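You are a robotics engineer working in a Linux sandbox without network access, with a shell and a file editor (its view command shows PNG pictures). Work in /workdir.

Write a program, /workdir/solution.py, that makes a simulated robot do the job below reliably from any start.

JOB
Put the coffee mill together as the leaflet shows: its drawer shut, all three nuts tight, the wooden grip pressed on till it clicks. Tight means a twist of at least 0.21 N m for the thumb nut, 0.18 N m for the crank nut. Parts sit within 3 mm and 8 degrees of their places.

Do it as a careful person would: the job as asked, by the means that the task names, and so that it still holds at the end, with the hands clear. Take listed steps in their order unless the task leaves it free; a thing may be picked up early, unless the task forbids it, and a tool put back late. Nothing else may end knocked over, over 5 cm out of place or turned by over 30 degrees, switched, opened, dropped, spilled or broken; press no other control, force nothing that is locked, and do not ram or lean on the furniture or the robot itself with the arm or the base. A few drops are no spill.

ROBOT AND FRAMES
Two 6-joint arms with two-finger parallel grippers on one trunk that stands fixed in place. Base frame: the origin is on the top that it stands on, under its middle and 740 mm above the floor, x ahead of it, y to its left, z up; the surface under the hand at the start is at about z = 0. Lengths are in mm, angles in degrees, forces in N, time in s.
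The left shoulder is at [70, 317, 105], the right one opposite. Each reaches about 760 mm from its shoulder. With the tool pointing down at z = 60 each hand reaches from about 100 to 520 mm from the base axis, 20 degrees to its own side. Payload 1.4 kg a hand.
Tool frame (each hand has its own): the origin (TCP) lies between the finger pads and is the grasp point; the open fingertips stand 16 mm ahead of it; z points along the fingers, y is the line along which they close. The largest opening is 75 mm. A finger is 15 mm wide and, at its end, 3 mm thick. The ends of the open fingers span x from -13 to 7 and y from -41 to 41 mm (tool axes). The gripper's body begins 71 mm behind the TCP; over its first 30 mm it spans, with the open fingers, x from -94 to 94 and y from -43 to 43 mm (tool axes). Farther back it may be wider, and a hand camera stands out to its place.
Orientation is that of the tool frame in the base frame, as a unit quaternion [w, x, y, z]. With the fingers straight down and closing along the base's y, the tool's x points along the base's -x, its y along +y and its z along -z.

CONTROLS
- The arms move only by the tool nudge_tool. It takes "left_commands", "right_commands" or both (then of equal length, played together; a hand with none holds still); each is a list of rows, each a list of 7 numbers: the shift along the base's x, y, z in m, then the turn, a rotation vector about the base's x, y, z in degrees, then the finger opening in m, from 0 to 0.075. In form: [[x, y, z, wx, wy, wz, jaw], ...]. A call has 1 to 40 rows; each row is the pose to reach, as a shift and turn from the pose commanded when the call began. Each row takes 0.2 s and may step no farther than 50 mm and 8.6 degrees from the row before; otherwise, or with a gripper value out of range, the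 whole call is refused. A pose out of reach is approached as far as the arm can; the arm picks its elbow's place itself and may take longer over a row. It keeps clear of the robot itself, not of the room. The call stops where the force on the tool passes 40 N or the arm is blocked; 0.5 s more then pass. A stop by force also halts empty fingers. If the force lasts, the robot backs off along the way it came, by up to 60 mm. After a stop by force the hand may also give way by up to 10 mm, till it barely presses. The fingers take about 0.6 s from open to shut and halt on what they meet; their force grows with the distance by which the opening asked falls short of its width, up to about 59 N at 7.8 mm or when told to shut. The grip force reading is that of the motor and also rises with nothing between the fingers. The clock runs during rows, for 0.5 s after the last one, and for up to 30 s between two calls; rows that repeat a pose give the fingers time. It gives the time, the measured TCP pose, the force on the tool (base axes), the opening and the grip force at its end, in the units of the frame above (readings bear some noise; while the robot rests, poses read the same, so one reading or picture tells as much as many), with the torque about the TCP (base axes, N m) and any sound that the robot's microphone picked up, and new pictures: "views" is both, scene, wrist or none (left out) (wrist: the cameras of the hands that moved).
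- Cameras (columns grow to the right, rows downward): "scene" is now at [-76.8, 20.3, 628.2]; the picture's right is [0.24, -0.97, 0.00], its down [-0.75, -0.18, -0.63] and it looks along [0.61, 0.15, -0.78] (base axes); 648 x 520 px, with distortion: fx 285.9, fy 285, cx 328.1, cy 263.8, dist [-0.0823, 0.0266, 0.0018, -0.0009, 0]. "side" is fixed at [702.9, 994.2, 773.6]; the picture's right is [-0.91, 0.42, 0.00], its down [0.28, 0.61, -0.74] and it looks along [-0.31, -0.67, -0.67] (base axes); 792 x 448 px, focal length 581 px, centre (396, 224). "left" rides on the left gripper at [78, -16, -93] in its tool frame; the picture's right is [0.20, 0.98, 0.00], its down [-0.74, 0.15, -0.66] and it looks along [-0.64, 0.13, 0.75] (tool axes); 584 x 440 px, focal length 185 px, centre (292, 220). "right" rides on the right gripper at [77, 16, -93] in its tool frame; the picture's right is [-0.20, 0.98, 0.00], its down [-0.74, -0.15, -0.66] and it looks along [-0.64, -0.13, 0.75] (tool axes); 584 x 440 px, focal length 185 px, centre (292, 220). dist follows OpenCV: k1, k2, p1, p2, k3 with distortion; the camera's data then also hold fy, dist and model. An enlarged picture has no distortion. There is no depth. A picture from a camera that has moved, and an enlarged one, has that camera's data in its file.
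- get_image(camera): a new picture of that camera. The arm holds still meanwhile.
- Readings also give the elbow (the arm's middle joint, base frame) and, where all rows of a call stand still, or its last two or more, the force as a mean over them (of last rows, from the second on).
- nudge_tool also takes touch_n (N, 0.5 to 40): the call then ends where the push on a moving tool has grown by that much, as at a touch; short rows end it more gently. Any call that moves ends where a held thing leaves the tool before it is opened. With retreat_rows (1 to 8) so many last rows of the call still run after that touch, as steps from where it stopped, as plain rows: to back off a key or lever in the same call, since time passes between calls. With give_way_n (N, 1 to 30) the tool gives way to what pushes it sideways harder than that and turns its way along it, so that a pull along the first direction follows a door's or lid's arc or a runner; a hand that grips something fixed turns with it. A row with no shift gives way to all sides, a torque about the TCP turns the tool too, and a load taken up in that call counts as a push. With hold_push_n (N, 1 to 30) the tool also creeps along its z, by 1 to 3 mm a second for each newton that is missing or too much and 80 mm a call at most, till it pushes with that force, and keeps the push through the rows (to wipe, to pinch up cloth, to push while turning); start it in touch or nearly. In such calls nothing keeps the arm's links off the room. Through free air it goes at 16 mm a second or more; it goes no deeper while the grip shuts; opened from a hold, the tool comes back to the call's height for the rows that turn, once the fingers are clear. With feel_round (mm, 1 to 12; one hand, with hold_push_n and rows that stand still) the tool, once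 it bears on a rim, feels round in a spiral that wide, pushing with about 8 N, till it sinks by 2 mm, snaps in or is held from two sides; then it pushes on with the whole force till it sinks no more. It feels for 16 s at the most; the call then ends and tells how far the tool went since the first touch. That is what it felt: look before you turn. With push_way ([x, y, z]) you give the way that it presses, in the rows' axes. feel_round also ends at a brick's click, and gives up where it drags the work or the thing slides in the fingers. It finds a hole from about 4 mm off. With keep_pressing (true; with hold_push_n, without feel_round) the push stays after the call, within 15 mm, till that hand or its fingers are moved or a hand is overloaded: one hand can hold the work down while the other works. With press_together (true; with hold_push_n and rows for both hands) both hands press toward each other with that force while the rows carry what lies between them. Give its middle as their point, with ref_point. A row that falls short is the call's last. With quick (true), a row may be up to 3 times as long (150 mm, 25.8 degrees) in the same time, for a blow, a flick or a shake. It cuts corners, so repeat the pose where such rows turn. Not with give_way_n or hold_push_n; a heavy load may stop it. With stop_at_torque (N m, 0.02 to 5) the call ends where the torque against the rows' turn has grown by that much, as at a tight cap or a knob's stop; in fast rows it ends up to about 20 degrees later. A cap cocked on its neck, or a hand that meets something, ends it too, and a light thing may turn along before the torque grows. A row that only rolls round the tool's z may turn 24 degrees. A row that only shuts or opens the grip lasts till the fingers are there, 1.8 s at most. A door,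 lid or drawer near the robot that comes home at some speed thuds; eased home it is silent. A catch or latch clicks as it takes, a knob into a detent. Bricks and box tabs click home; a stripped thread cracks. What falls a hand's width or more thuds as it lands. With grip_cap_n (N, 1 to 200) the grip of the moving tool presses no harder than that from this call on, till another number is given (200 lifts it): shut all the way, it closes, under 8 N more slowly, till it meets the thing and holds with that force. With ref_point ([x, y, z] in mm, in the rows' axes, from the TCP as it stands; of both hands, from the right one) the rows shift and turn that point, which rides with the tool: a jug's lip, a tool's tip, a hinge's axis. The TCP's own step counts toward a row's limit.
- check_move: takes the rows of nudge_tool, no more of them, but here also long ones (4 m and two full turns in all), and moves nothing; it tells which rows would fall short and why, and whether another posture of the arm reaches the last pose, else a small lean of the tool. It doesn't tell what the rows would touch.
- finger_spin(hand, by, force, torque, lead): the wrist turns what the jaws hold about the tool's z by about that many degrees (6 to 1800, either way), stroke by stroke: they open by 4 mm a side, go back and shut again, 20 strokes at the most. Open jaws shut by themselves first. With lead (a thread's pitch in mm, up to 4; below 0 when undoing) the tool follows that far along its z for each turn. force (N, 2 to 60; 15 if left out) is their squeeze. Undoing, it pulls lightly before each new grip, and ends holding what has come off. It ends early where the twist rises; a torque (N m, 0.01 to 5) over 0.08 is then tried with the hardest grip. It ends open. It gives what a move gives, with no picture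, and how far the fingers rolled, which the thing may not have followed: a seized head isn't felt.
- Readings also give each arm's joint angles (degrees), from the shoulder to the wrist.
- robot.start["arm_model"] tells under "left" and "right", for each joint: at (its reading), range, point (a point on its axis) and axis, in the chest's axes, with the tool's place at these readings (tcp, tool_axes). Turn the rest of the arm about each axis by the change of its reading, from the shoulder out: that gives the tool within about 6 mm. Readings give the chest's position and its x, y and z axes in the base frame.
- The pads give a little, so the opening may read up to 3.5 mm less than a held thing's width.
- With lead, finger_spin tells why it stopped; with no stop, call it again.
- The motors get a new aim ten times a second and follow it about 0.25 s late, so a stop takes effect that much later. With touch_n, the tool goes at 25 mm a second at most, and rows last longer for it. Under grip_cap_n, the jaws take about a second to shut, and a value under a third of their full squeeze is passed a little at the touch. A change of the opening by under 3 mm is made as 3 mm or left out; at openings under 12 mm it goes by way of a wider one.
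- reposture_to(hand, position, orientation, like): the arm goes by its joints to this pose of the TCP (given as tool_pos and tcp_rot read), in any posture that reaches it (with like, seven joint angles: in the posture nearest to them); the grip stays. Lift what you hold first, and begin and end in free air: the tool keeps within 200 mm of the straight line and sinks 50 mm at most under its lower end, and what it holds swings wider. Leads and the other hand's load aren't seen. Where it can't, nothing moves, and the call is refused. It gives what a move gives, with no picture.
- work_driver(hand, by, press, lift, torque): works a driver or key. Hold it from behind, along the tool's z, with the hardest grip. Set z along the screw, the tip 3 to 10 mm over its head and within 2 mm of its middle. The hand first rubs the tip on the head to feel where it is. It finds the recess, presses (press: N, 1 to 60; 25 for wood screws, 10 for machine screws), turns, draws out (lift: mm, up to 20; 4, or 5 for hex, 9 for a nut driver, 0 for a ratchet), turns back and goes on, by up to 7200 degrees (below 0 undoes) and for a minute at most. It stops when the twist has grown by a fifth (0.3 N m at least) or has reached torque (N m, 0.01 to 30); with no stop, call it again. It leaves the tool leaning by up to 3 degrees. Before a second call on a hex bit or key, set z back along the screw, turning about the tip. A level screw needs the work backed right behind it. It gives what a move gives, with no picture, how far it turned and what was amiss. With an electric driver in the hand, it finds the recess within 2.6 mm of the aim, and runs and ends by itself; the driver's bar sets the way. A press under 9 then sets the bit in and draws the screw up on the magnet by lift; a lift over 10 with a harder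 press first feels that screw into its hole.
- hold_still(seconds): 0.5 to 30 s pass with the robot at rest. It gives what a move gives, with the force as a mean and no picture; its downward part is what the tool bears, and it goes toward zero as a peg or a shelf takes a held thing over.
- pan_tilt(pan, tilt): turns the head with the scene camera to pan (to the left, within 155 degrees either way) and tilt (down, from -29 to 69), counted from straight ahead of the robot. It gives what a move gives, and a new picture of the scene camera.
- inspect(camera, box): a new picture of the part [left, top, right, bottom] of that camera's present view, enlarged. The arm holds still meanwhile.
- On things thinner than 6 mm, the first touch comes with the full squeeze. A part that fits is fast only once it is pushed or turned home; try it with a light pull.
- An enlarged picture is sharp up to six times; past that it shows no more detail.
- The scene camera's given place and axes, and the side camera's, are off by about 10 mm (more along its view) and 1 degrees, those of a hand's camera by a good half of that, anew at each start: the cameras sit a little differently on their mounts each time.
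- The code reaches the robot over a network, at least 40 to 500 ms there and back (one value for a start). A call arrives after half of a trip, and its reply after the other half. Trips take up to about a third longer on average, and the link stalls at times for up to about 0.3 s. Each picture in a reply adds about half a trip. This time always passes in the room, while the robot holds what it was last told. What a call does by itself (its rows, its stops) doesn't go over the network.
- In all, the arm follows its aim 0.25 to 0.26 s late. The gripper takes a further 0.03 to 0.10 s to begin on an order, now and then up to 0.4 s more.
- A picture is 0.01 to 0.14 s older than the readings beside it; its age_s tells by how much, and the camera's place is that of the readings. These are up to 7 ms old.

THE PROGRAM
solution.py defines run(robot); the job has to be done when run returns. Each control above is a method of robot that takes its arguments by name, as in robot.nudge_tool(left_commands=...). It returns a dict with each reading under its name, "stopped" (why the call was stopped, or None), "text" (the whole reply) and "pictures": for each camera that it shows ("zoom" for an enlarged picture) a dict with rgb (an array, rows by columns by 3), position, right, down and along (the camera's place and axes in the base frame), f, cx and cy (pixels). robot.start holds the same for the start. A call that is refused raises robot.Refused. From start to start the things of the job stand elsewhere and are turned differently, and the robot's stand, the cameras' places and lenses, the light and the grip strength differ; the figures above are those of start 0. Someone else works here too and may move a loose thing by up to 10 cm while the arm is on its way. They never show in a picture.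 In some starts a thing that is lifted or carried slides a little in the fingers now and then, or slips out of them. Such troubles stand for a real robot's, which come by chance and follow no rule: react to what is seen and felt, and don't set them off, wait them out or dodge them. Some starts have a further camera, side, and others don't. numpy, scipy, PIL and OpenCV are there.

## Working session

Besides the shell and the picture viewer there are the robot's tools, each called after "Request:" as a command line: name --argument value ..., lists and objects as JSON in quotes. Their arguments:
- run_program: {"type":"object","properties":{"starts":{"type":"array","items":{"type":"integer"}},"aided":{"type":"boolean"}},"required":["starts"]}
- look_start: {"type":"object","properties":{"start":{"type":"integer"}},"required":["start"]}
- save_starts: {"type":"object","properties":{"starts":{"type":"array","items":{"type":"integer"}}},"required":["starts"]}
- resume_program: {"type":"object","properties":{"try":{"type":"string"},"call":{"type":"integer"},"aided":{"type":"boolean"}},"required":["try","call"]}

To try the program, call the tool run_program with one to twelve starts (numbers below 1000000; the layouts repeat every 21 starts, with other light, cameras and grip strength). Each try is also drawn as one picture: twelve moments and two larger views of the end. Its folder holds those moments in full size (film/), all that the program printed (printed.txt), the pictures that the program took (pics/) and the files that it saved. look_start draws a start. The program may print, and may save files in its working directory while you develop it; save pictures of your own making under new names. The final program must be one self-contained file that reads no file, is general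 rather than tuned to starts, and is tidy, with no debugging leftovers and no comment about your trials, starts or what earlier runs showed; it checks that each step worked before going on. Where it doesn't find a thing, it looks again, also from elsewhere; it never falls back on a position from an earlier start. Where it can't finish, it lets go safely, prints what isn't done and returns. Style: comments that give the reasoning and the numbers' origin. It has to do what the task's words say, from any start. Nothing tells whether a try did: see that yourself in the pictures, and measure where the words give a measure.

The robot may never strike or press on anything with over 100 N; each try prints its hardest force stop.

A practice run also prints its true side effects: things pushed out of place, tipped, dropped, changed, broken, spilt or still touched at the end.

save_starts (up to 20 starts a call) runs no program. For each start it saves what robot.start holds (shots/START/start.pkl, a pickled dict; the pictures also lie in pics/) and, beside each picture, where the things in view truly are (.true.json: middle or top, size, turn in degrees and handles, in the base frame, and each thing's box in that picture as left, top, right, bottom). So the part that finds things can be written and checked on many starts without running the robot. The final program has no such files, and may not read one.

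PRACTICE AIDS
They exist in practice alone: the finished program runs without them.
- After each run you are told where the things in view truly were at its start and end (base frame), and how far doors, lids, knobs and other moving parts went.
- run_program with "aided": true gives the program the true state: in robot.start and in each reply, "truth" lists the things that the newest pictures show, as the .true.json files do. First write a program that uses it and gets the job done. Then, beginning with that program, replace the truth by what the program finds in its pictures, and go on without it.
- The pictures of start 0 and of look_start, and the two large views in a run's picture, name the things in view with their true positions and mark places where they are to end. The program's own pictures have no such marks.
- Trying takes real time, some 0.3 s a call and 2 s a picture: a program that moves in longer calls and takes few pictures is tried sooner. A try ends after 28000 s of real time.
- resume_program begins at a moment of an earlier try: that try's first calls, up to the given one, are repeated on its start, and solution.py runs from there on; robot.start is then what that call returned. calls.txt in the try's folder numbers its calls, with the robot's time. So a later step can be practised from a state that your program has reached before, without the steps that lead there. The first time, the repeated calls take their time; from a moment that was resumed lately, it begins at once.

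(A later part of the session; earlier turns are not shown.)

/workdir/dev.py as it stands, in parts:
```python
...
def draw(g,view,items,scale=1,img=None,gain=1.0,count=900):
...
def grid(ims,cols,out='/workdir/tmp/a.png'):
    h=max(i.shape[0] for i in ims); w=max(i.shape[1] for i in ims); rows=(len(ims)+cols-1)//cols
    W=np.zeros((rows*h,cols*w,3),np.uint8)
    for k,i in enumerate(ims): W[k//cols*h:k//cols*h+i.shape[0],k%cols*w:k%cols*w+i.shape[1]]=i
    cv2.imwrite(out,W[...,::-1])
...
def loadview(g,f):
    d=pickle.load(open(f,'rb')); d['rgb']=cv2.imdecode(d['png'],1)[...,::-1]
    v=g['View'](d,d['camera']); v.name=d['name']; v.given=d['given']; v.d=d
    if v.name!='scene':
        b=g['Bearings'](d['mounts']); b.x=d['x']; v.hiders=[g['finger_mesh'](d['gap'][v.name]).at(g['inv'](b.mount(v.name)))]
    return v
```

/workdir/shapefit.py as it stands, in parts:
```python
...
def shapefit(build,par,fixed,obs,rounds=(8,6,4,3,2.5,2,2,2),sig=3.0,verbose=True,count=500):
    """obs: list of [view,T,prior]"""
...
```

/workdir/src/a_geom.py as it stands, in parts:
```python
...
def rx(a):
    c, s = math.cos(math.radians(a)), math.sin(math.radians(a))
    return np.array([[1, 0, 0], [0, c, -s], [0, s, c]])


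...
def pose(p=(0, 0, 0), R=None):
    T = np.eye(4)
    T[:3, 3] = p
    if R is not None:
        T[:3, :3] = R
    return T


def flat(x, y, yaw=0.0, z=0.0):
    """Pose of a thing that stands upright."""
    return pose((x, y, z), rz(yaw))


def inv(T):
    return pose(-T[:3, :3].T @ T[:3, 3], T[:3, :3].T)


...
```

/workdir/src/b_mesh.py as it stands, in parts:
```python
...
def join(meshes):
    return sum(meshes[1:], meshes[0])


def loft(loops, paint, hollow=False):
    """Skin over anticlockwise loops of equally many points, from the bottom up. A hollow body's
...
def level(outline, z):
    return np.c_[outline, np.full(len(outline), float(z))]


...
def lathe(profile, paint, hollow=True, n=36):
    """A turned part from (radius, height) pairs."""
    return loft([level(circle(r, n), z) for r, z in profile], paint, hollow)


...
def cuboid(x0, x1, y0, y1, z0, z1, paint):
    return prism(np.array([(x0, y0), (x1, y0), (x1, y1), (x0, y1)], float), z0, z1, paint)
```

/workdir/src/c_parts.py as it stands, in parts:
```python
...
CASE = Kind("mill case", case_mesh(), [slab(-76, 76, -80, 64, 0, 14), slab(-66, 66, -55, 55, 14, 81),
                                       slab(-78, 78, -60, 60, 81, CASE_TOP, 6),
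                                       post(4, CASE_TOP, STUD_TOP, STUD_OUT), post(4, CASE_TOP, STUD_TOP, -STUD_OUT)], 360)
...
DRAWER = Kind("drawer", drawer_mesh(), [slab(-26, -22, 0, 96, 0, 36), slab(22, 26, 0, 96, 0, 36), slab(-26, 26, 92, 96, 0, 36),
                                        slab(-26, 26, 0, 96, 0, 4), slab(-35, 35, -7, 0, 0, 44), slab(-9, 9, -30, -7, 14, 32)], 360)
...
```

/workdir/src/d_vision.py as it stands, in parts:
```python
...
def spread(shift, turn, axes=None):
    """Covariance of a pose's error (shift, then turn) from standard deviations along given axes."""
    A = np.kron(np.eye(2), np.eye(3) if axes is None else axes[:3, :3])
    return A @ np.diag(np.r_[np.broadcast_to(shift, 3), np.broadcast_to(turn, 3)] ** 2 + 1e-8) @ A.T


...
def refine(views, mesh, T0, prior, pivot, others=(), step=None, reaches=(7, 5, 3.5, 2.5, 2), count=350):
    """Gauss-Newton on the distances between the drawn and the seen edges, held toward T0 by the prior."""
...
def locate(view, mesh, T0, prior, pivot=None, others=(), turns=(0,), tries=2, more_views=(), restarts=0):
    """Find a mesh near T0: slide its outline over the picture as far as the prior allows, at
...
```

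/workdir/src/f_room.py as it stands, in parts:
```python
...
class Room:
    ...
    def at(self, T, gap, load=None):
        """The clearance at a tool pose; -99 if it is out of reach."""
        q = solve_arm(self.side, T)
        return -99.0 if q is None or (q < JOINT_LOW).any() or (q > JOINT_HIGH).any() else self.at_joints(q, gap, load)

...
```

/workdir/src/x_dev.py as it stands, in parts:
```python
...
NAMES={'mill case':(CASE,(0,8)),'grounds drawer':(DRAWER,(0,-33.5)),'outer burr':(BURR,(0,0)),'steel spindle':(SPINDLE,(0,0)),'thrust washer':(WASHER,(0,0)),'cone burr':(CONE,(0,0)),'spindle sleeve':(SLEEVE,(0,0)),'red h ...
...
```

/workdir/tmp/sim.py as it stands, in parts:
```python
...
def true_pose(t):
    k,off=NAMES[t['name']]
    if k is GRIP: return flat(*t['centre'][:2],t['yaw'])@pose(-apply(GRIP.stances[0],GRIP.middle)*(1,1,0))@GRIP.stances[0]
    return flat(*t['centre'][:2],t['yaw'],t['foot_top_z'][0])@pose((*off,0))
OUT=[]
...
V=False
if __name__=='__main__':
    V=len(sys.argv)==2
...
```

```bash
cd /workdir && sed -n '/STEP 2/,/STEP 5/p' runs/031_start13/log.txt | cut -c1-200; for s in 38 21; do echo; sed -n '/STEP 2/,$p' runs/031_start$s/log.txt | cut -c1-200 | head -14; done
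```

```text
STEP 2 put the drawer in #72 85s cpu 17 real 103
      sight_loose v48 #74 cone burr scene => fit(0.76 n148 s0.7 [ 0.4  0.1 -0.5 -0.1 -0.   1.3]) 
      sight_loose v49 #75 crank arm scene => fit(0.80 n499 s0.1 [ 0.1  0.2 -0.1 -0.  -0.  -0. ]) 
  > clear #75 85s cpu 18 way(left lean 15 w7 score -13 extra 34 blk ['crank arm'])
  > take_thing #75 85s cpu 18 crank arm way(left lean 15 w14 score 18 extra  blk [])
      sight_loose v50 #77 crank arm left => fit(0.72 n539 s0.6 [-1.1  0.6  0.   0.1 -0.1 -0.1]) 
      sight_held v51 #82 left => fit(0.66 n369 s0.8 [-0.3  0.1  0.7  0.2  0.2 -0.1]) 
  > put_down #82 95s cpu 18 left way(left lean 15 w14 score 20 extra  blk [])
      sight_held v52 #84 left => fit(0.65 n369 s0.1 [ 0.  -0.  -0.1 -0.   0.1 -0.1]) 
        sink #86 True [-265.  -183.4    5.7] -> [-264.1 -184.     1.2] short 0.6 F [0.3, 1.3, 0.1]
  > take_thing #88 105s cpu 19 drawer way(left lean 30 w7 score 16 extra  blk [])
      sight_loose v53 #90 drawer left => fit(0.66 n485 s3.2 [-5.2 -2.2 -1.4  0.1 -0.  -5.5]) 
  TROUBLE #90 110s the drawer has been moved ['insert_drawer', 'fetch', 'w', 'take_thing', 'approach']
      sight_loose v55 #94 cone burr scene => fit(0.79 n150 s0.7 [ 0.5  0.2 -0.5 -0.1 -0.  -2.1]) 
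  > take_thing #94 113s cpu 20 drawer way(left lean 30 w7 score 16 extra  blk [])
      sight_loose v56 #96 drawer left => fit(0.52 n547 s3.5 [10.3  0.9  1.8  0.1 -0.1 -0.1]) 
      sight_held v57 #100 left => fit(0.48 n474 s1.6 [ 0.5 -0.5  1.6 -0.5  0.2 -0.7]) 
      sight_held v58 #102 left => fit(0.56 n272 s1.9 [-0.4  0.4 -1.3  2.8 -1.7  0.7]) 
      sight_case v59 #103 left 0.5 => fit(0.70 n74 s2.5 [-0.7  1.  -0.5  0.2  0.1  0.1]) 
  TROUBLE #131 175s the drawer doesn't go in ['insert_drawer']
      sight_loose v61 #135 cone burr scene => fit(0.76 n148 s0.5 [-0.2  0.3 -0.3 -0.1  0.   0.6]) 
      sight_held v62 #137 left => fit(0.59 n288 s1.2 [-0.2  0.2 -0.2  1.3 -0.6  1.2]) 
      sight_case v63 #138 left 0.5 => fit(0.71 n88 s2.1 [-0.2  0.1 -0.9  0.2  0.1 -0.1]) 
  TROUBLE #164 226s the drawer doesn't go in ['insert_drawer']
      sight_loose v65 #168 cone burr scene => fit(0.76 n149 s0.5 [ 0.3  0.1 -0.4 -0.1  0.   1.2]) 
      sight_loose v66 #169 thumb nut scene => fit(0.77 n175 s0.4 [-0.6  0.3  0.2  0.  -0.   2. ]) 
      sight_held v67 #171 left => fit(0.55 n497 s0.5 [-0.   0.  -0.1  1.  -1.1 -0.1]) 
      sight_case v68 #172 left 0.5 => fit(0.68 n95 s1.4 [-0.2 -0.4 -0.4  0.1  0.  -0.1]) 
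  TROUBLE #198 278s the drawer doesn't go in ['insert_drawer']
      sight_loose v70 #202 cone burr scene => fit(0.74 n150 s0.6 [ 0.4  0.1 -0.4 -0.1 -0.   0.8]) 
      sight_loose v71 #203 thumb nut scene => fit(0.77 n175 s0.4 [-0.3 -0.2  0.4  0.  -0.1  0.4]) 
      sight_held v72 #205 left => fit(0.54 n286 s0.4 [ 0.  -0.  -0.1  0.9 -0.7 -0. ]) 
      sight_case v73 #206 left 0.5 => fit(0.64 n100 s1.7 [ 0.2  0.9 -0.2  0.1  0.   0.1]) 
  TROUBLE #228 322s the drawer doesn't go in ['insert_drawer']
      sight_loose v75 #232 cone burr scene => fit(0.76 n149 s0.5 [ 0.3  0.2 -0.5 -0.1 -0.   0.3]) 
      sight_loose v76 #233 thumb nut scene => fit(0.76 n175 s0.4 [-0.3 -0.   0.4  0.  -0.1  0.7]) 
      sight_held v77 #235 left => fit(0.53 n290 s0.6 [-0.   0.  -0.   1.1 -1.4 -0.1]) 
      sight_case v78 #236 left 0.5 => fit(0.65 n178 s1.0 [-0.  -0.1 -0.3  0.1  0.  -0. ]) 
   state 3 call 266
STEP 3 shut the drawer #266 376s cpu 26 real 443
      sight_loose v80 #268 cone burr scene => fit(0.78 n148 s0.5 [ 0.3  0.1 -0.3 -0.1  0.   0.7]) 
      sight_loose v81 #269 crank arm scene => fit(0.80 n173 s0.7 [ 1.8 -1.6 -0.5 -0.  -0.   0.8]) 
      sight_loose v82 #270 thumb nut scene => fit(0.75 n175 s0.3 [-0.3 -0.   0.3  0.  -0.   1.4]) 
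      sight_case v83 #272 left 0.5 => fit(0.75 n319 s1.4 [ 0.4 -0.1  0.7 -0.  -0.1  0.1]) 
      sight_seated v84 #273 drawer left 2.0 4.0 0.7 1.5 0.3 1.5 => fit(0.59 n174 s1.3 [-1.   3.1  0.3 -0.6 -0.7 -0.3]) TRUE [ -2.  -93.8  14. ] yaw -1 tilt 0
      sight_case v85 #281 left 0.5 => fit(0.77 n197 s1.6 [ 0.5 -0.5  0.3 -0.1 -0.  -0.1]) 
      sight_seated v86 #282 drawer left 2.0 4.0 0.7 1.5 0.3 1.5 => fit(0.58 n285 s1.5 [ 0.2  0.2  0.5 -1.  -1.3  0.3]) TRUE [ -0.7 -56.3  14. ] yaw -0 tilt 0
   state 4 call 283
STEP 4 bring the case within reach #283 396s cpu 27 real 471
      sight_loose v88 #285 cone burr scene => fit(0.77 n150 s0.5 [ 0.2  0.1 -0.4 -0.1  0.   0.1]) 
      sight_loose v89 #286 thumb nut scene => fit(0.78 n176 s0.3 [-0.3 -0.   0.3  0.  -0.   1.3]) 
   state 5 call 287
STEP 5 put the outer burr on #287 399s cpu 29 real 479

STEP 2 put the drawer in #92 123s cpu 21 real 130
      sight_loose v57 #94 crank arm scene => fit(0.84 n477 s0.4 [ 0.6  0.1 -0.5 -0.1  0.  -0.1]) 
  > take_thing #94 123s cpu 21 drawer way(left lean 15 w7 score 18 extra  blk [])
      sight_loose v58 #97 drawer left => fit(0.46 n327 s3.0 [-2.3  1.6 -1.4 -0.   0.4 -0.4]) 
  TROUBLE #103 138s the fingers missed the drawer ['insert_drawer', 'fetch', 'w', 'take_thing', 'close_on']
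      sight_loose v60 #107 crank arm scene => fit(0.85 n477 s0.4 [ 0.5  0.2 -0.5 -0.1  0.  -0. ]) 
  > take_thing #107 139s cpu 22 drawer way(left lean 15 w7 score 18 extra  blk [])
      sight_loose v61 #109 drawer left => fit(0.45 n566 s3.2 [-0.5  3.  -1.6 -0.   0.3 -0.7]) 
  TROUBLE #114 149s the fingers missed the drawer ['insert_drawer', 'fetch', 'w', 'take_thing', 'close_on']
      sight_loose v63 #118 crank arm scene => fit(0.85 n477 s0.4 [ 0.6  0.3 -0.5 -0.1  0.   0. ]) 
  > take_thing #118 151s cpu 23 drawer way(left lean 15 w7 score 18 extra  blk [])
      sight_loose v64 #120 drawer left => fit(0.46 n323 s3.1 [-0.7  1.7 -1.4  0.   0.5 -1.5]) 
  TROUBLE #124 159s the fingers missed the drawer ['insert_drawer', 'fetch', 'w', 'take_thing', 'close_on']
      sight_loose v66 #128 crank arm scene => fit(0.84 n476 s0.4 [ 0.5  0.2 -0.5 -0.1  0.  -0. ]) 

STEP 2 put the drawer in #69 98s cpu 16 real 103
      sight_loose v42 #71 cone burr scene => fit(0.70 n173 s0.3 [ 0.1  0.  -0.2  0.  -0.  -0.2]) 
      sight_loose v43 #72 crank arm scene => fit(0.79 n409 s0.9 [ 0.8  1.1 -1.1 -0.2  0.1 -0. ]) 
  > take_thing #72 98s cpu 16 drawer way(left lean 20 w52 score 15 extra  blk [])
      sight_loose v44 #75 drawer left => fit(0.59 n326 s2.0 [ 3.  -3.  -5.4 -0.4  0.6 -0.6]) 
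  TROUBLE #79 117s the fingers missed the drawer ['insert_drawer', 'fetch', 'w', 'take_thing', 'close_on']
      sight_loose v46 #83 cone burr scene => fit(0.68 n174 s0.4 [ 0.2  0.1 -0.3  0.1 -0.   0.1]) 
  > take_thing #83 119s cpu 17 drawer way(left lean 20 w52 score 15 extra  blk [])
      sight_loose v47 #85 drawer left => fit(0.58 n573 s2.1 [ 0.5  2.9 -6.4 -0.4  0.7 -0.4]) 
  TROUBLE #87 126s the fingers met something ['insert_drawer', 'fetch', 'w', 'take_thing', 'come_in']
      sight_loose v49 #91 cone burr scene => fit(0.69 n173 s0.4 [ 0.2  0.  -0.3  0.1 -0.   0.3]) 
  > take_thing #91 127s cpu 18 drawer way(left lean 20 w52 score 15 extra  blk [])
      sight_loose v50 #93 drawer left => fit(0.55 n572 s1.8 [-2.7 -2.5 -6.1 -0.3  0.8 -0. ]) 
  TROUBLE #98 138s the fingers missed the drawer ['insert_drawer', 'fetch', 'w', 'take_thing', 'close_on']
```

```bash
cd /workdir && cat > tmp/sv.py <<'EOF'
"""sv.py cols scale gain kinds(comma, substring; - for none; prefix ! = true pose) run:1,2 ..."""
from tmp.fake import *
from dev import draw,grid,loadview
K={k.name:k for k in g.values() if isinstance(k,Kind)}
def tp(t):
    k,off=NAMES[t['name']]; return k,flat(*t['centre'][:2],t['yaw'],t['foot_top_z'][0])@pose((*off,0))
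if __name__=='__main__':
    cols,scale,gain,kinds=int(sys.argv[1]),float(sys.argv[2]),float(sys.argv[3]),sys.argv[4]; ims=[]
    for a in sys.argv[5:]:
        run,ids=a.split(':')
        for i in ids.split(','):
            v=loadview(g,f'runs/{run}/v{int(i):03d}.pkl')
            th=[tp(t) for t in v.d['truth'] if t['name'] in NAMES] if kinds[0]=='!' else [(K[n],T) for n,T in v.d['things']]
            im=draw(g,v,[(k.mesh,T) for k,T in th if any(w in k.name for w in kinds.lstrip('!').split(','))],scale,gain=gain)
            cv2.putText(im,f'{run[4:]}:{i}',(4,14),0,0.5,(255,255,0),1); ims.append(im)
    grid(ims,cols)
EOF
./py tmp/sv.py 3 1 1.3 - 031_start13:53,57,58 031_start38:58 031_start21:44 031_start13:86
```

```text
(no output)
```

View /workdir/tmp/a.png

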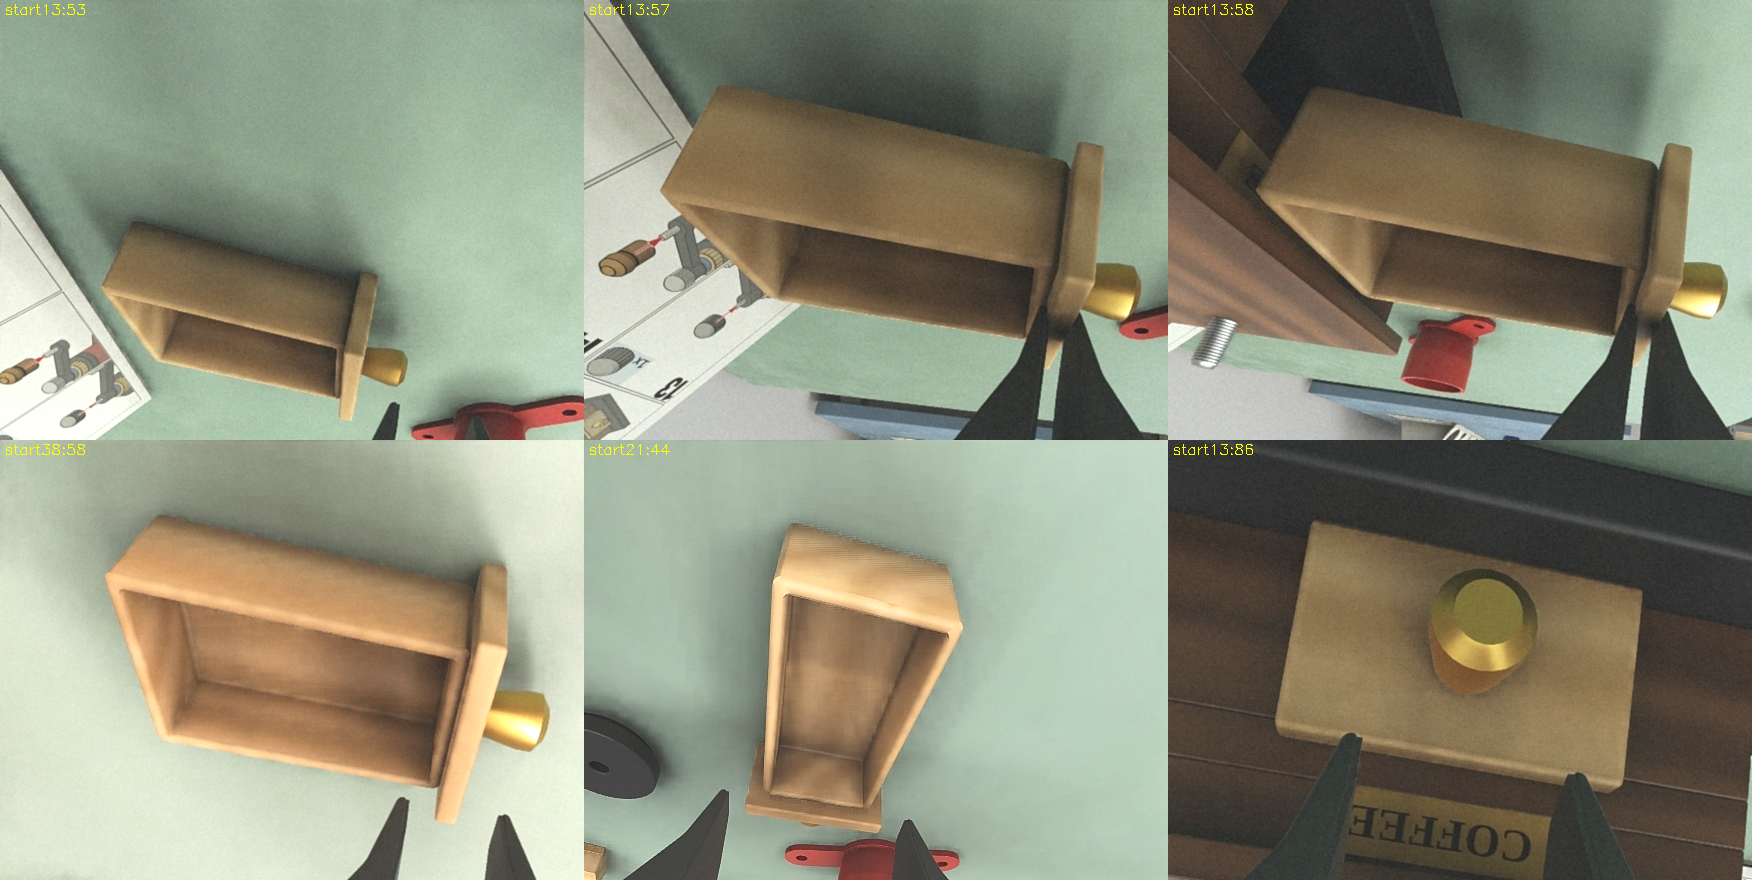

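```bash
cd /workdir && cat shapefit.py; sed -n 1,94p src/b_mesh.py; for s in 13 38 21 31 29; do grep -E "drawer|held" runs/031_start$s/log.txt | grep -o -E "sight_[a-z]+ v[0-9]+ #[0-9]+ (drawer )?(left|right)" | awk '{printf "%s:%s ",substr($1,7),$2}'; echo; done
```

```text
from dev import *
g=load('a_geom','b_mesh','d_vision'); globals().update(g)
def shapefit(build,par,fixed,obs,rounds=(8,6,4,3,2.5,2,2,2),sig=3.0,verbose=True,count=500):
    """obs: list of [view,T,prior]"""
    par=dict(par); names=[k for k in par if k not in fixed]; p0=np.array([par[k] for k in names],float)
    steps=[np.zeros(6) for o in obs]; T0=[o[1].copy() for o in obs]
    for reach in rounds:
        m=build(**par); D=[]
        for k in names:
            q=dict(par); q[k]+=0.01; D.append((build(**q).points-m.points)/0.01)
        D=np.array(D).reshape(len(names),-1,3)
        n=len(names); blocks=[]
        for i,(v,T,prior) in enumerate(obs):
            e,s=outline(v,m,T,(),count)
            if len(e)<10: blocks.append(None); continue
            P,d=edge_points(m,e,s); at,nr=drawn_at(v,T,P,d); miss,clear=nearest_edges(v,at,nr,reach)
            J=np.einsum('nk,nkj->nj',nr,motion_rows(v,apply(T,P),T[:3,3]))
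            dP=D[:,m.edges[e,0]]*(1-s)[None,:,None]+D[:,m.edges[e,1]]*s[None,:,None]
            Js=np.einsum('nj,knj->nk',J[:,:3],dP@T[:3,:3].T)
            blocks.append((J,Js,miss,clear))
        x=np.zeros(n+6*len(obs)); cur=np.array([par[k] for k in names],float)
        for it in range(4):
            A=np.zeros((len(x),len(x))); b=np.zeros(len(x)); A[:n,:n]=np.eye(n)/sig**2; b[:n]=(p0-cur)/sig**2; cov=[]
            for i,bl in enumerate(blocks):
                sl=slice(n+6*i,n+6*i+6); S=np.linalg.inv(obs[i][2]); A[sl,sl]+=S; b[sl]-=S@steps[i]
                if bl is None: continue
                J,Js,miss,clear=bl; left=miss-J@x[sl]-Js@x[:n]; w=clear/(1+(left/(0.3*reach))**2)**2
                cov.append(np.mean(clear*np.exp(-.5*(left/1.2)**2)))
                idx=np.r_[np.arange(n),np.arange(n+6*i,n+6*i+6)]; JJ=np.c_[Js,J]
                A[np.ix_(idx,idx)]+=JJ.T@(JJ*w[:,None]); b[idx]+=JJ.T@(w*miss)
            x=np.linalg.solve(A,b)
        for k,d in zip(names,x): par[k]+=d
        for i,o in enumerate(obs):
            steps[i]+=x[n+6*i:n+6*i+6]; o[1]=stepped(T0[i],steps[i],T0[i][:3,3])
    sd=np.sqrt(np.diag(np.linalg.inv(A)))[:n]
    if verbose: print(' '.join('%s=%.2f%s'%(k,par[k],'?' if s>0.4 else '') for k,s in zip(names,sd)),'| cover',np.round(np.percentile(cov,[0,50,100]),2))
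    return par


# --------------------------------------------------------------------------------------
# Meshes, for drawing a thing's edges into a picture and for telling what hides what.
# --------------------------------------------------------------------------------------

class Mesh:
    """Triangles, each with the name of its paint, and the edges between them."""

    def __init__(self, points, faces, paints, edges=None):
        self.points, self.faces, self.paints = np.asarray(points, float), np.asarray(faces), np.asarray(paints)
        a, b, c = self.points[self.faces].transpose(1, 0, 2)
        normals = np.cross(b - a, c - a)
        self.areas = np.linalg.norm(normals, axis=1) / 2
        self.normals = normals / (2 * self.areas[:, None] + 1e-12)
        self.edges = self._find_edges() if edges is None else edges      # two ends, two faces
        left, right = self.edges[:, 2], self.edges[:, 3]
        # A bend of over 28 degrees, or a change of paint, shows as a line from any side.
        self.creased = (((self.normals[left] * self.normals[right]).sum(1) < 0.88)
                        | (self.paints[left] != self.paints[right]))

    def _find_edges(self):
        owner = {}
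        for k, (a, b, c) in enumerate(self.faces.tolist()):
            owner.update({(a, b): k, (b, c): k, (c, a): k})
        return np.array([(a, b, k, owner[b, a]) for (a, b), k in owner.items() if a < b and (b, a) in owner])

    def __add__(self, other):
        n, m = len(self.points), len(self.faces)
        return Mesh(np.vstack([self.points, other.points]), np.vstack([self.faces, other.faces + n]),
                    np.concatenate([self.paints, other.paints]), np.vstack([self.edges, other.edges + (n, n, m, m)]))

    def at(self, T):
        return Mesh(apply(T, self.points), self.faces, self.paints, self.edges)


def join(meshes):
    return sum(meshes[1:], meshes[0])


def loft(loops, paint, hollow=False):
    """Skin over anticlockwise loops of equally many points, from the bottom up. A hollow body's
    loops go up outside and down inside; any other gets a cap at each end."""
    loops = np.asarray(loops, float)
    count, n = loops.shape[:2]
    paints = [paint] * (count + 1) if isinstance(paint, str) else list(paint)
    i, j = np.arange(n), (np.arange(n) + 1) % n
    points, faces, colours = list(loops.reshape(-1, 3)), [], []
    for k in range(count if hollow else count - 1):
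        low, high = k * n, (k + 1) % count * n
        faces += [np.c_[low + i, low + j, high + j], np.c_[low + i, high + j, high + i]]
        colours += [paints[k]] * (2 * n)
    if not hollow:
        points += [loops[0].mean(0), loops[-1].mean(0)]
        top = (count - 1) * n
        faces += [np.c_[j, i, np.full(n, count * n)], np.c_[top + i, top + j, np.full(n, count * n + 1)]]
        colours += [paints[0]] * n + [paints[count - 2]] * n
    return Mesh(points, np.vstack(faces), colours)


def level(outline, z):
    return np.c_[outline, np.full(len(outline), float(z))]


def circle(radius, n=36):
    a = np.arange(n) * 2 * np.pi / n
    # The corners stand out by as much as the sides fall short, so the mean radius is true.
    return np.c_[np.cos(a), np.sin(a)] * radius * (1 + (np.pi / n) ** 2 / 3)


def polygon(flats, sides, n=36, first=0.0):
    """A regular polygon, given across its flats, drawn with n points; a corner lies at `first`."""
    a = np.radians(first) + np.arange(n) * 2 * np.pi / n
    off = (a - np.radians(first)) % (2 * np.pi / sides) - np.pi / sides
    return np.c_[np.cos(a), np.sin(a)] * (flats / 2 / np.cos(off))[:, None]


def rounded(width, depth, radius, per_corner=5):
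    corners = ((1, 1), (-1, 1), (-1, -1), (1, -1))
    return np.array([vec(sx * (width / 2 - radius), sy * (depth / 2 - radius)) + radius * along(90 * k + a)[:2]
                     for k, (sx, sy) in enumerate(corners) for a in np.linspace(0, 90, per_corner)])


def lathe(profile, paint, hollow=True, n=36):
    """A turned part from (radius, height) pairs."""
    return loft([level(circle(r, n), z) for r, z in profile], paint, hollow)


def prism(outline, low, high, paint):
    return loft([level(outline, low), level(outline, high)], paint)


def cuboid(x0, x1, y0, y1, z0, z1, paint):
    return prism(np.array([(x0, y0), (x1, y0), (x1, y1), (x0, y1)], float), z0, z1, paint)
held:v51 held:v52 loose:v53 loose:v56 held:v57 held:v58 held:v62 held:v67 held:v72 held:v77 seated:v84 seated:v86 held:v94 held:v95 held:v102 held:v103 held:v110 held:v111 held:v119 held:v120 held:v126 held:v127 held:v134 held:v135 held:v154 held:v155 held:v156 held:v162 held:v163 held:v164 held:v170 held:v171 held:v180 held:v181 held:v188 held:v189 held:v195 held:v196 
loose:v58 loose:v61 loose:v64 loose:v67 loose:v70 loose:v73 held:v74 held:v75 held:v77 
loose:v35 loose:v44 loose:v47 loose:v50 loose:v53 loose:v56 loose:v59 
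loose:v42 loose:v46 held:v47 held:v48 seated:v54 seated:v56 held:v64 held:v65 held:v71 held:v72 
loose:v78 held:v79 held:v80 loose:v81 loose:v84 loose:v87 loose:v90 loose:v93 loose:v96 
```

```bash
cd /workdir && cat > tmp/t.py <<'EOF'
from tmp.sv import *
import shapefit as sf
def build(w=26,L=96,h=35.5,t=3.7,tf=3.7,tb=3.7,y0=0.01,fl=3,pw=35,pt=7,ph=44,p0=0,kz=23,r0=5.5,r1=8.9,r2=5.9,k1=18.5,k2=22.5,b0=0):
    outer = np.array([(-w, y0), (w, y0), (w, L), (-w, L)], float)
    inner = np.array([(-w+t, y0+tf), (w-t, y0+tf), (w-t, L-tb), (-w+t, L-tb)])
    knob = lathe([(r0, 0), (r1, k1), (r2, k2)], "brass", False, 24)
    return join([loft([level(outer, b0), level(outer, h), level(inner, h), level(inner, fl)], "beech"),
                 cuboid(-pw, pw, -pt, 0, p0, ph, "beech"), knob.at(pose((0, -pt, kz), rx(90)))])
import inspect
par={k:v.default for k,v in inspect.signature(build).parameters.items()}
V={'13':[53,56,57,58,84],'38':[58,64,70,73,74],'21':[44,50,56],'31':[42,46,47,54],'29':[78,79,81,90]}
obs=[]
for s,ids in V.items():
    for i in ids:
        v=loadview(g,f'runs/031_start{s}/v{i:03d}.pkl'); T=[T for n,T in v.d['things'] if n=='drawer'][0]; pr=spread(4,2)
        f=locate(v,DRAWER.mesh,T,pr,tries=4,restarts=10); obs.append([v,f.T,pr])
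for r in range(3): par=sf.shapefit(build,par,('pw','p0'),obs,rounds=(16,12,8,6,4,3,2.5,2,2))
m=build(**par); grid([draw(g,o[0],[(m,o[1])],1,gain=1.2) for o in obs[2::4]+obs[5:6]],3)
print([round(refine([o[0]],m,o[1],o[2],o[1][:3,3]).cover,2) for o in obs])
EOF
./py tmp/t.py
```

```text
w=26.85 L=99.39 h=35.75 t=3.58 tf=4.14 tb=3.43 y0=0.60 fl=5.12 pt=7.61 ph=44.40 kz=24.17 r0=6.63 r1=8.91 r2=5.50? k1=20.17 k2=20.94? b0=-1.37 | cover [0.21 0.61 0.68]
w=27.33 L=96.76 h=36.01 t=3.40 tf=3.86 tb=3.38 y0=0.64 fl=5.14 pt=7.42 ph=44.04 kz=24.41 r0=7.11 r1=10.10 r2=9.81 k1=19.52 k2=18.81 b0=-0.23 | cover [0.22 0.68 0.81]
w=27.47 L=96.16 h=36.02 t=3.44 tf=3.81 tb=3.31 y0=0.61 fl=5.58 pt=7.42 ph=43.89 kz=24.68 r0=7.35 r1=9.67 r2=9.64 k1=19.43 k2=19.40 b0=0.84 | cover [0.21 0.69 0.8 ]
[0.22, 0.63, 0.6, 0.65, 0.61, 0.75, 0.74, 0.74, 0.74, 0.74, 0.72, 0.72, 0.71, 0.69, 0.67, 0.67, 0.49, 0.8, 0.75, 0.67, 0.68]
```

View /workdir/tmp/a.png

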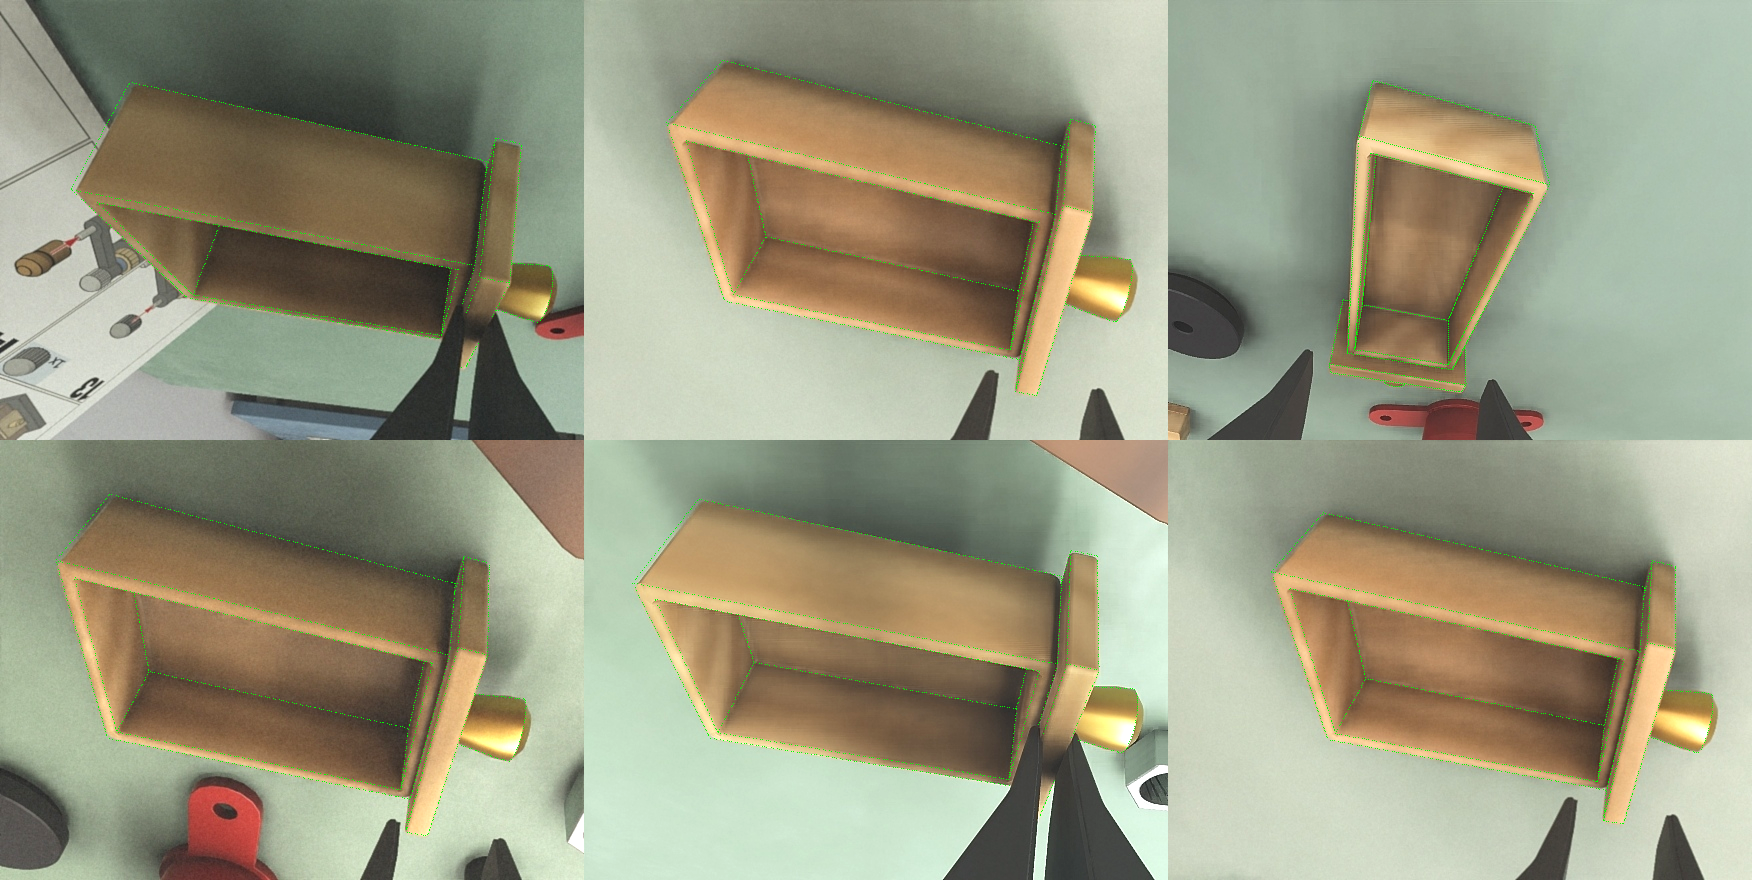

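```bash
cd /workdir && p(){ r=$1; shift; for n in "$@"; do grep -E "^#$n " runs/031_start$r/replies.txt | sed 's/\[[0-9]*\] nudge_tool//' | cut -c1-200; done; }; p 13 98 99 100 275 276 277 278 279 280; echo; p 38 100 101 111 112; echo; p 21 77 78 96; echo; p 29 $(grep -m1 -o -E "TROUBLE #[0-9]+" runs/031_start29/log.txt | tr -dc 0-9 | awk '{print $1-3,$1-2,$1-1}'); echo; p 13 $(seq 104 118); sed -n '/STEP 2/,/STEP 5/p' runs/031_start31/log.txt | cut -c1-200 | grep -v scene
```

```text
#98 119.5  [2] ["left joints allow a turn about the tool's z of: [160.0, -80.0]"] ('left', [586.2, 355.2, 53.3], [4.4, 0.4, 3.4], 7.0, 53.7)
#99 121.3  [6] ["left joints allow a turn about the tool's z of: [160.0, -80.0]"] ('left', [580.4, 352.1, 81.9], [0.5, -0.1, -2.2], 7.0, 54.2)
#100 121.3 [137] inspect ['left', 4] [] None
#275 385.4  [2] ["left joints allow a turn about the tool's z of: [30.0, -220.0]"] ('left', [266.2, 370.8, 44.9], [1.1, -0.1, 0.2], 33.8, 0.1)
#276 386.6  [2] ["left joints allow a turn about the tool's z of: [30.0, -220.0]"] ('left', [266.2, 370.9, 44.9], [0.4, -0.3, 0.8], 17.7, 54.2)
#277 388.5  [6] ["left joints allow a turn about the tool's z of: [40.0, -210.0]"] ('left', [287.0, 348.9, 44.8], [1.2, 3.2, 0.5], 17.7, 54.5)
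#278 390.5  [7] ["left joints allow a turn about the tool's z of: [50.0, -200.0]"] ('left', [292.0, 343.2, 44.9], [-1.5, 1.8, -0.4], 17.7, 54.2)
#279 391.8  [2] ["left joints allow a turn about the tool's z of: [50.0, -200.0]"] ('left', [292.6, 343.0, 44.2], [-1.2, -0.8, -0.4], 33.5, 0.1)
#280 393.7  [6] ["left joints allow a turn about the tool's z of: [40.0, -210.0]"] ('left', [286.2, 349.6, 78.7], [0.3, -0.5, -1.6], 33.5, 0.0)

#100 133.6  [2] ["left joints allow a turn about the tool's z of: [120.0, -120.0]"] ('left', [295.4, 411.5, 53.5], [1.6, 1.7, 0.2], 23.1, 0.0)
#101 134.8  [2] ["left joints allow a turn about the tool's z of: [120.0, -120.0]"] ('left', [296.4, 411.4, 54.6], [-1.2, -0.3, 0.2], 10.8, 50.2)
#111 144.8  [2] ["left joints allow a turn about the tool's z of: [120.0, -130.0]"] ('left', [295.5, 414.8, 54.5], [0.5, 0.7, 1.1], 22.8, 0.1)
#112 146.0  [2] ["left joints allow a turn about the tool's z of: [120.0, -130.0]"] ('left', [297.1, 414.6, 55.0], [-0.7, -0.1, 1.6], 10.7, 50.1)

#77 114.3  [2] ["left joints allow a turn about the tool's z of: [50.0, -190.0]"] ('left', [470.8, 387.4, 32.7], [0.5, -0.8, -0.7], 54.2, 59.3)
#78 115.4  [2] ["left joints allow a turn about the tool's z of: [50.0, -190.0]"] ('left', [470.8, 387.4, 32.7], [-0.2, 0.1, -0.4], 68.2, 0.1)
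#96 135.3  [2] ["left joints allow a turn about the tool's z of: [50.0, -190.0]"] ('left', [468.9, 388.0, 32.5], [0.0, -0.2, 0.3], 54.2, 59.1)

#140 227.4  [7] ["left joints allow a turn about the tool's z of: [150.0, -90.0]"] ('left', [328.1, 476.0, 39.3], [0.6, 0.5, -1.5], 67.5, 0.0)
#141 228.9  [2] ["left joints allow a turn about the tool's z of: [150.0, -90.0]"] ('left', [328.1, 476.8, 39.4], [0.3, -0.7, -0.1], 54.3, 56.3)
#142 230.3  [2] ["left joints allow a turn about the tool's z of: [150.0, -90.0]"] ('left', [328.1, 476.8, 39.4], [-1.2, -1.7, 0.1], 68.3, 0.1)

#104 132.2  [8] ["left joints allow a turn about the tool's z of: [10.0, -100.0]"] ('left', [239.1, 396.0, 64.9], [-1.0, -0.7, 2.5], 7.0, 53.5)
#105 133.3  [2] ["left joints allow a turn about the tool's z of: [10.0, -100.0]"] ('left', [239.5, 395.1, 65.5], [0.4, 0.9, 1.6], 7.0, 54.4)
#106 134.3  [2] ["left joints allow a turn about the tool's z of: [10.0, -100.0]"] ('left', [237.4, 394.8, 66.2], [2.1, 1.3, 2.4], 7.0, 54.1)
#107 136.0  [5] ["left joints allow a turn about the tool's z of: [20.0, -100.0]"] ('left', [242.3, 389.0, 65.5], [-4.4, 1.8, 2.2], 7.0, 53.9)
#108 137.4  [4] ["left joints allow a turn about the tool's z of: [10.0, -110.0]"] ('left', [235.6, 393.7, 65.4], [0.0, -1.7, -0.2], 7.0, 53.9)
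#109 138.7  [3] ["left joints allow a turn about the tool's z of: [10.0, -110.0]"] ('left', [235.2, 394.4, 63.4], [1.1, -0.2, 4.4], 7.0, 53.9)
#110 140.3  [5] ["left joints allow a turn about the tool's z of: [20.0, -100.0]"] ('left', [241.2, 389.3, 63.3], [-4.4, 3.4, 3.3], 7.0, 53.9)
#111 141.9  [4] ["left joints allow a turn about the tool's z of: [10.0, -100.0]"] ('left', [235.9, 393.9, 64.0], [0.3, -1.6, -1.8], 7.0, 53.9)
#112 143.3  [4] ["left joints allow a turn about the tool's z of: [10.0, -100.0]"] ('left', [232.1, 390.9, 64.8], [-0.1, 1.3, 3.6], 7.0, 54.5)
#113 144.4  [2] ["left joints allow a turn about the tool's z of: [10.0, -100.0]"] ('left', [232.4, 391.2, 64.7], [-2.1, 0.7, 1.3], 7.0, 54.1)
#114 145.5  [2] ["left joints allow a turn about the tool's z of: [10.0, -100.0]"] ('left', [232.4, 392.1, 65.2], [0.8, 1.2, 0.2], 7.0, 54.3)
#115 147.1  [5] ["left joints allow a turn about the tool's z of: [20.0, -100.0]"] ('left', [241.9, 383.5, 65.6], [-1.3, 0.8, 1.7], 7.0, 54.3)
#116 148.6  [4] ["left joints allow a turn about the tool's z of: [160.0, -100.0]"] ('left', [247.6, 378.2, 65.7], [-1.6, 0.0, 2.2], 7.0, 53.9)
#117 151.2  [10] ["left joints allow a turn about the tool's z of: [170.0, -80.0]"] ('left', [274.1, 353.6, 66.9], [-6.4, 2.7, 10.9], 7.0, 54.2)
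#118 154.1  [11] ["left joints allow a turn about the tool's z of: [10.0, -100.0]"] ('left', [232.2, 393.1, 66.0], [2.5, 1.1, 0.5], 7.0, 53.5)
STEP 2 put the drawer in #65 94s cpu 17 real 100
  > take_thing #67 94s cpu 17 drawer way(left lean 15 w7 score 16 extra  blk [])
      sight_loose v42 #69 drawer left => fit(0.46 n567 s2.3 [-1.9  0.2 -1.8 -0.   0.4 -0.1]) 
  TROUBLE #74 108s the fingers missed the drawer ['insert_drawer', 'fetch', 'w', 'take_thing', 'close_on']
  > take_thing #79 110s cpu 19 drawer way(left lean 15 w7 score 16 extra  blk [])
      sight_loose v46 #81 drawer left => fit(0.44 n322 s2.3 [ 0.  -1.5 -1.7 -0.   0.3 -1.6]) 
      sight_held v47 #85 left => fit(0.51 n299 s1.3 [ 0.1 -0.1  1.3  1.7 -1.5 -0.6]) 
      sight_held v48 #87 left => fit(0.55 n522 s0.4 [ 0.1 -0.2  0.1  0.1  0.2  0. ]) 
      sight_case v49 #88 left 0.5 => fit(0.72 n165 s2.1 [-0.6  0.6 -1.   0.1  0.1 -0.1]) 
   state 3 call 106
STEP 3 shut the drawer #106 157s cpu 20 real 157
      sight_case v53 #111 left 0.5 => fit(0.79 n174 s1.2 [-0.8  0.1 -0.6  0.1  0.1 -0. ]) 
      sight_seated v54 #112 drawer left 2.0 4.0 0.7 1.5 0.3 1.5 => fit(0.62 n352 s1.6 [-2.3  3.8  0.5 -0.7 -0.5 -1. ]) TRUE [ -1.9 -93.4  14. ] yaw -1 tilt 0
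      sight_case v55 #121 left 0.5 => fit(0.83 n156 s2.2 [-0.1  1.1  0.1  0.1  0.1  0.1]) 
      sight_seated v56 #122 drawer left 2.0 4.0 0.7 1.5 0.3 1.5 => fit(0.73 n76 s0.9 [ 0.6  1.4  0.3 -0.7 -0.4 -0. ]) TRUE [ -1.1 -55.8  14. ] yaw -0 tilt 0
   state 4 call 123
STEP 4 bring the case within reach #123 182s cpu 22 real 179
   state 5 call 127
STEP 5 put the outer burr on #127 186s cpu 24 real 186
```

```bash
cd /workdir && cat > tmp/t2.py <<'EOF'
exec(open('/workdir/tmp/t.py').read().split("import inspect")[0])
import inspect
par={k:v.default for k,v in inspect.signature(build).parameters.items()}
par.update(w=27.5,L=95,h=36,t=3.5,tf=3.8,tb=3.4,y0=.5,fl=5,pt=7.5,ph=44,kz=24,r0=7,r1=9.3,r2=6,k1=19,k2=22)
m=build(**par)
V={'13':[56,57,58,84,86],'38':[58,64,70,73,74],'21':[44,50,56],'31':[42,46,47,54,56],'29':[78,79,81,90]}
obs=[]
for s,ids in V.items():
    for i in ids:
        v=loadview(g,f'runs/031_start{s}/v{i:03d}.pkl'); T=[T for n,T in v.d['things'] if n=='drawer'][0]; pr=spread(4,2)
        if i in (84,86,54,56) and s in('13','31') and (s,i)!=('13',56):
            C=[T for n,T in v.d['things'] if n=='mill case'][0]; v.hiders.append(CASE.mesh.at(inv(v.camera)@C))
        f=locate(v,m,T,pr,tries=4,restarts=10); obs.append([v,f.T,pr])
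for r in range(3): par=sf.shapefit(build,par,('pw','p0','w'),obs,rounds=(6,4,3,2.5,2,2),sig=1)
m=build(**par); grid([draw(g,o[0],[(m,o[1])],1,gain=1.2) for o in [obs[i] for i in (1,3,4,15,17,19)]],3)
print([round(refine([o[0]],m,o[1],o[2],o[1][:3,3]).cover,2) for o in obs])
EOF
./py tmp/t2.py
```

```text
L=95.70 h=35.49 t=3.43 tf=3.79 tb=3.26 y0=0.58 fl=4.90 pt=7.42 ph=43.64 kz=23.90 r0=7.43 r1=9.57 r2=6.01 k1=19.47 k2=22.43 b0=-0.08 | cover [0.63 0.7  0.87]
L=96.02 h=35.33 t=3.43 tf=3.77 tb=3.29 y0=0.58 fl=4.93 pt=7.44 ph=43.57 kz=23.82 r0=7.46 r1=9.56 r2=5.99 k1=19.52 k2=22.46 b0=0.21 | cover [0.61 0.72 0.88]
L=95.98 h=35.24 t=3.43 tf=3.76 tb=3.30 y0=0.57 fl=4.88 pt=7.43 ph=43.54 kz=23.72 r0=7.44 r1=9.55 r2=5.99 k1=19.52 k2=22.47 b0=0.18 | cover [0.61 0.73 0.88]
[0.68, 0.61, 0.68, 0.71, 0.74, 0.74, 0.73, 0.73, 0.73, 0.75, 0.73, 0.72, 0.71, 0.7, 0.67, 0.68, 0.82, 0.87, 0.8, 0.76, 0.68, 0.69]
```

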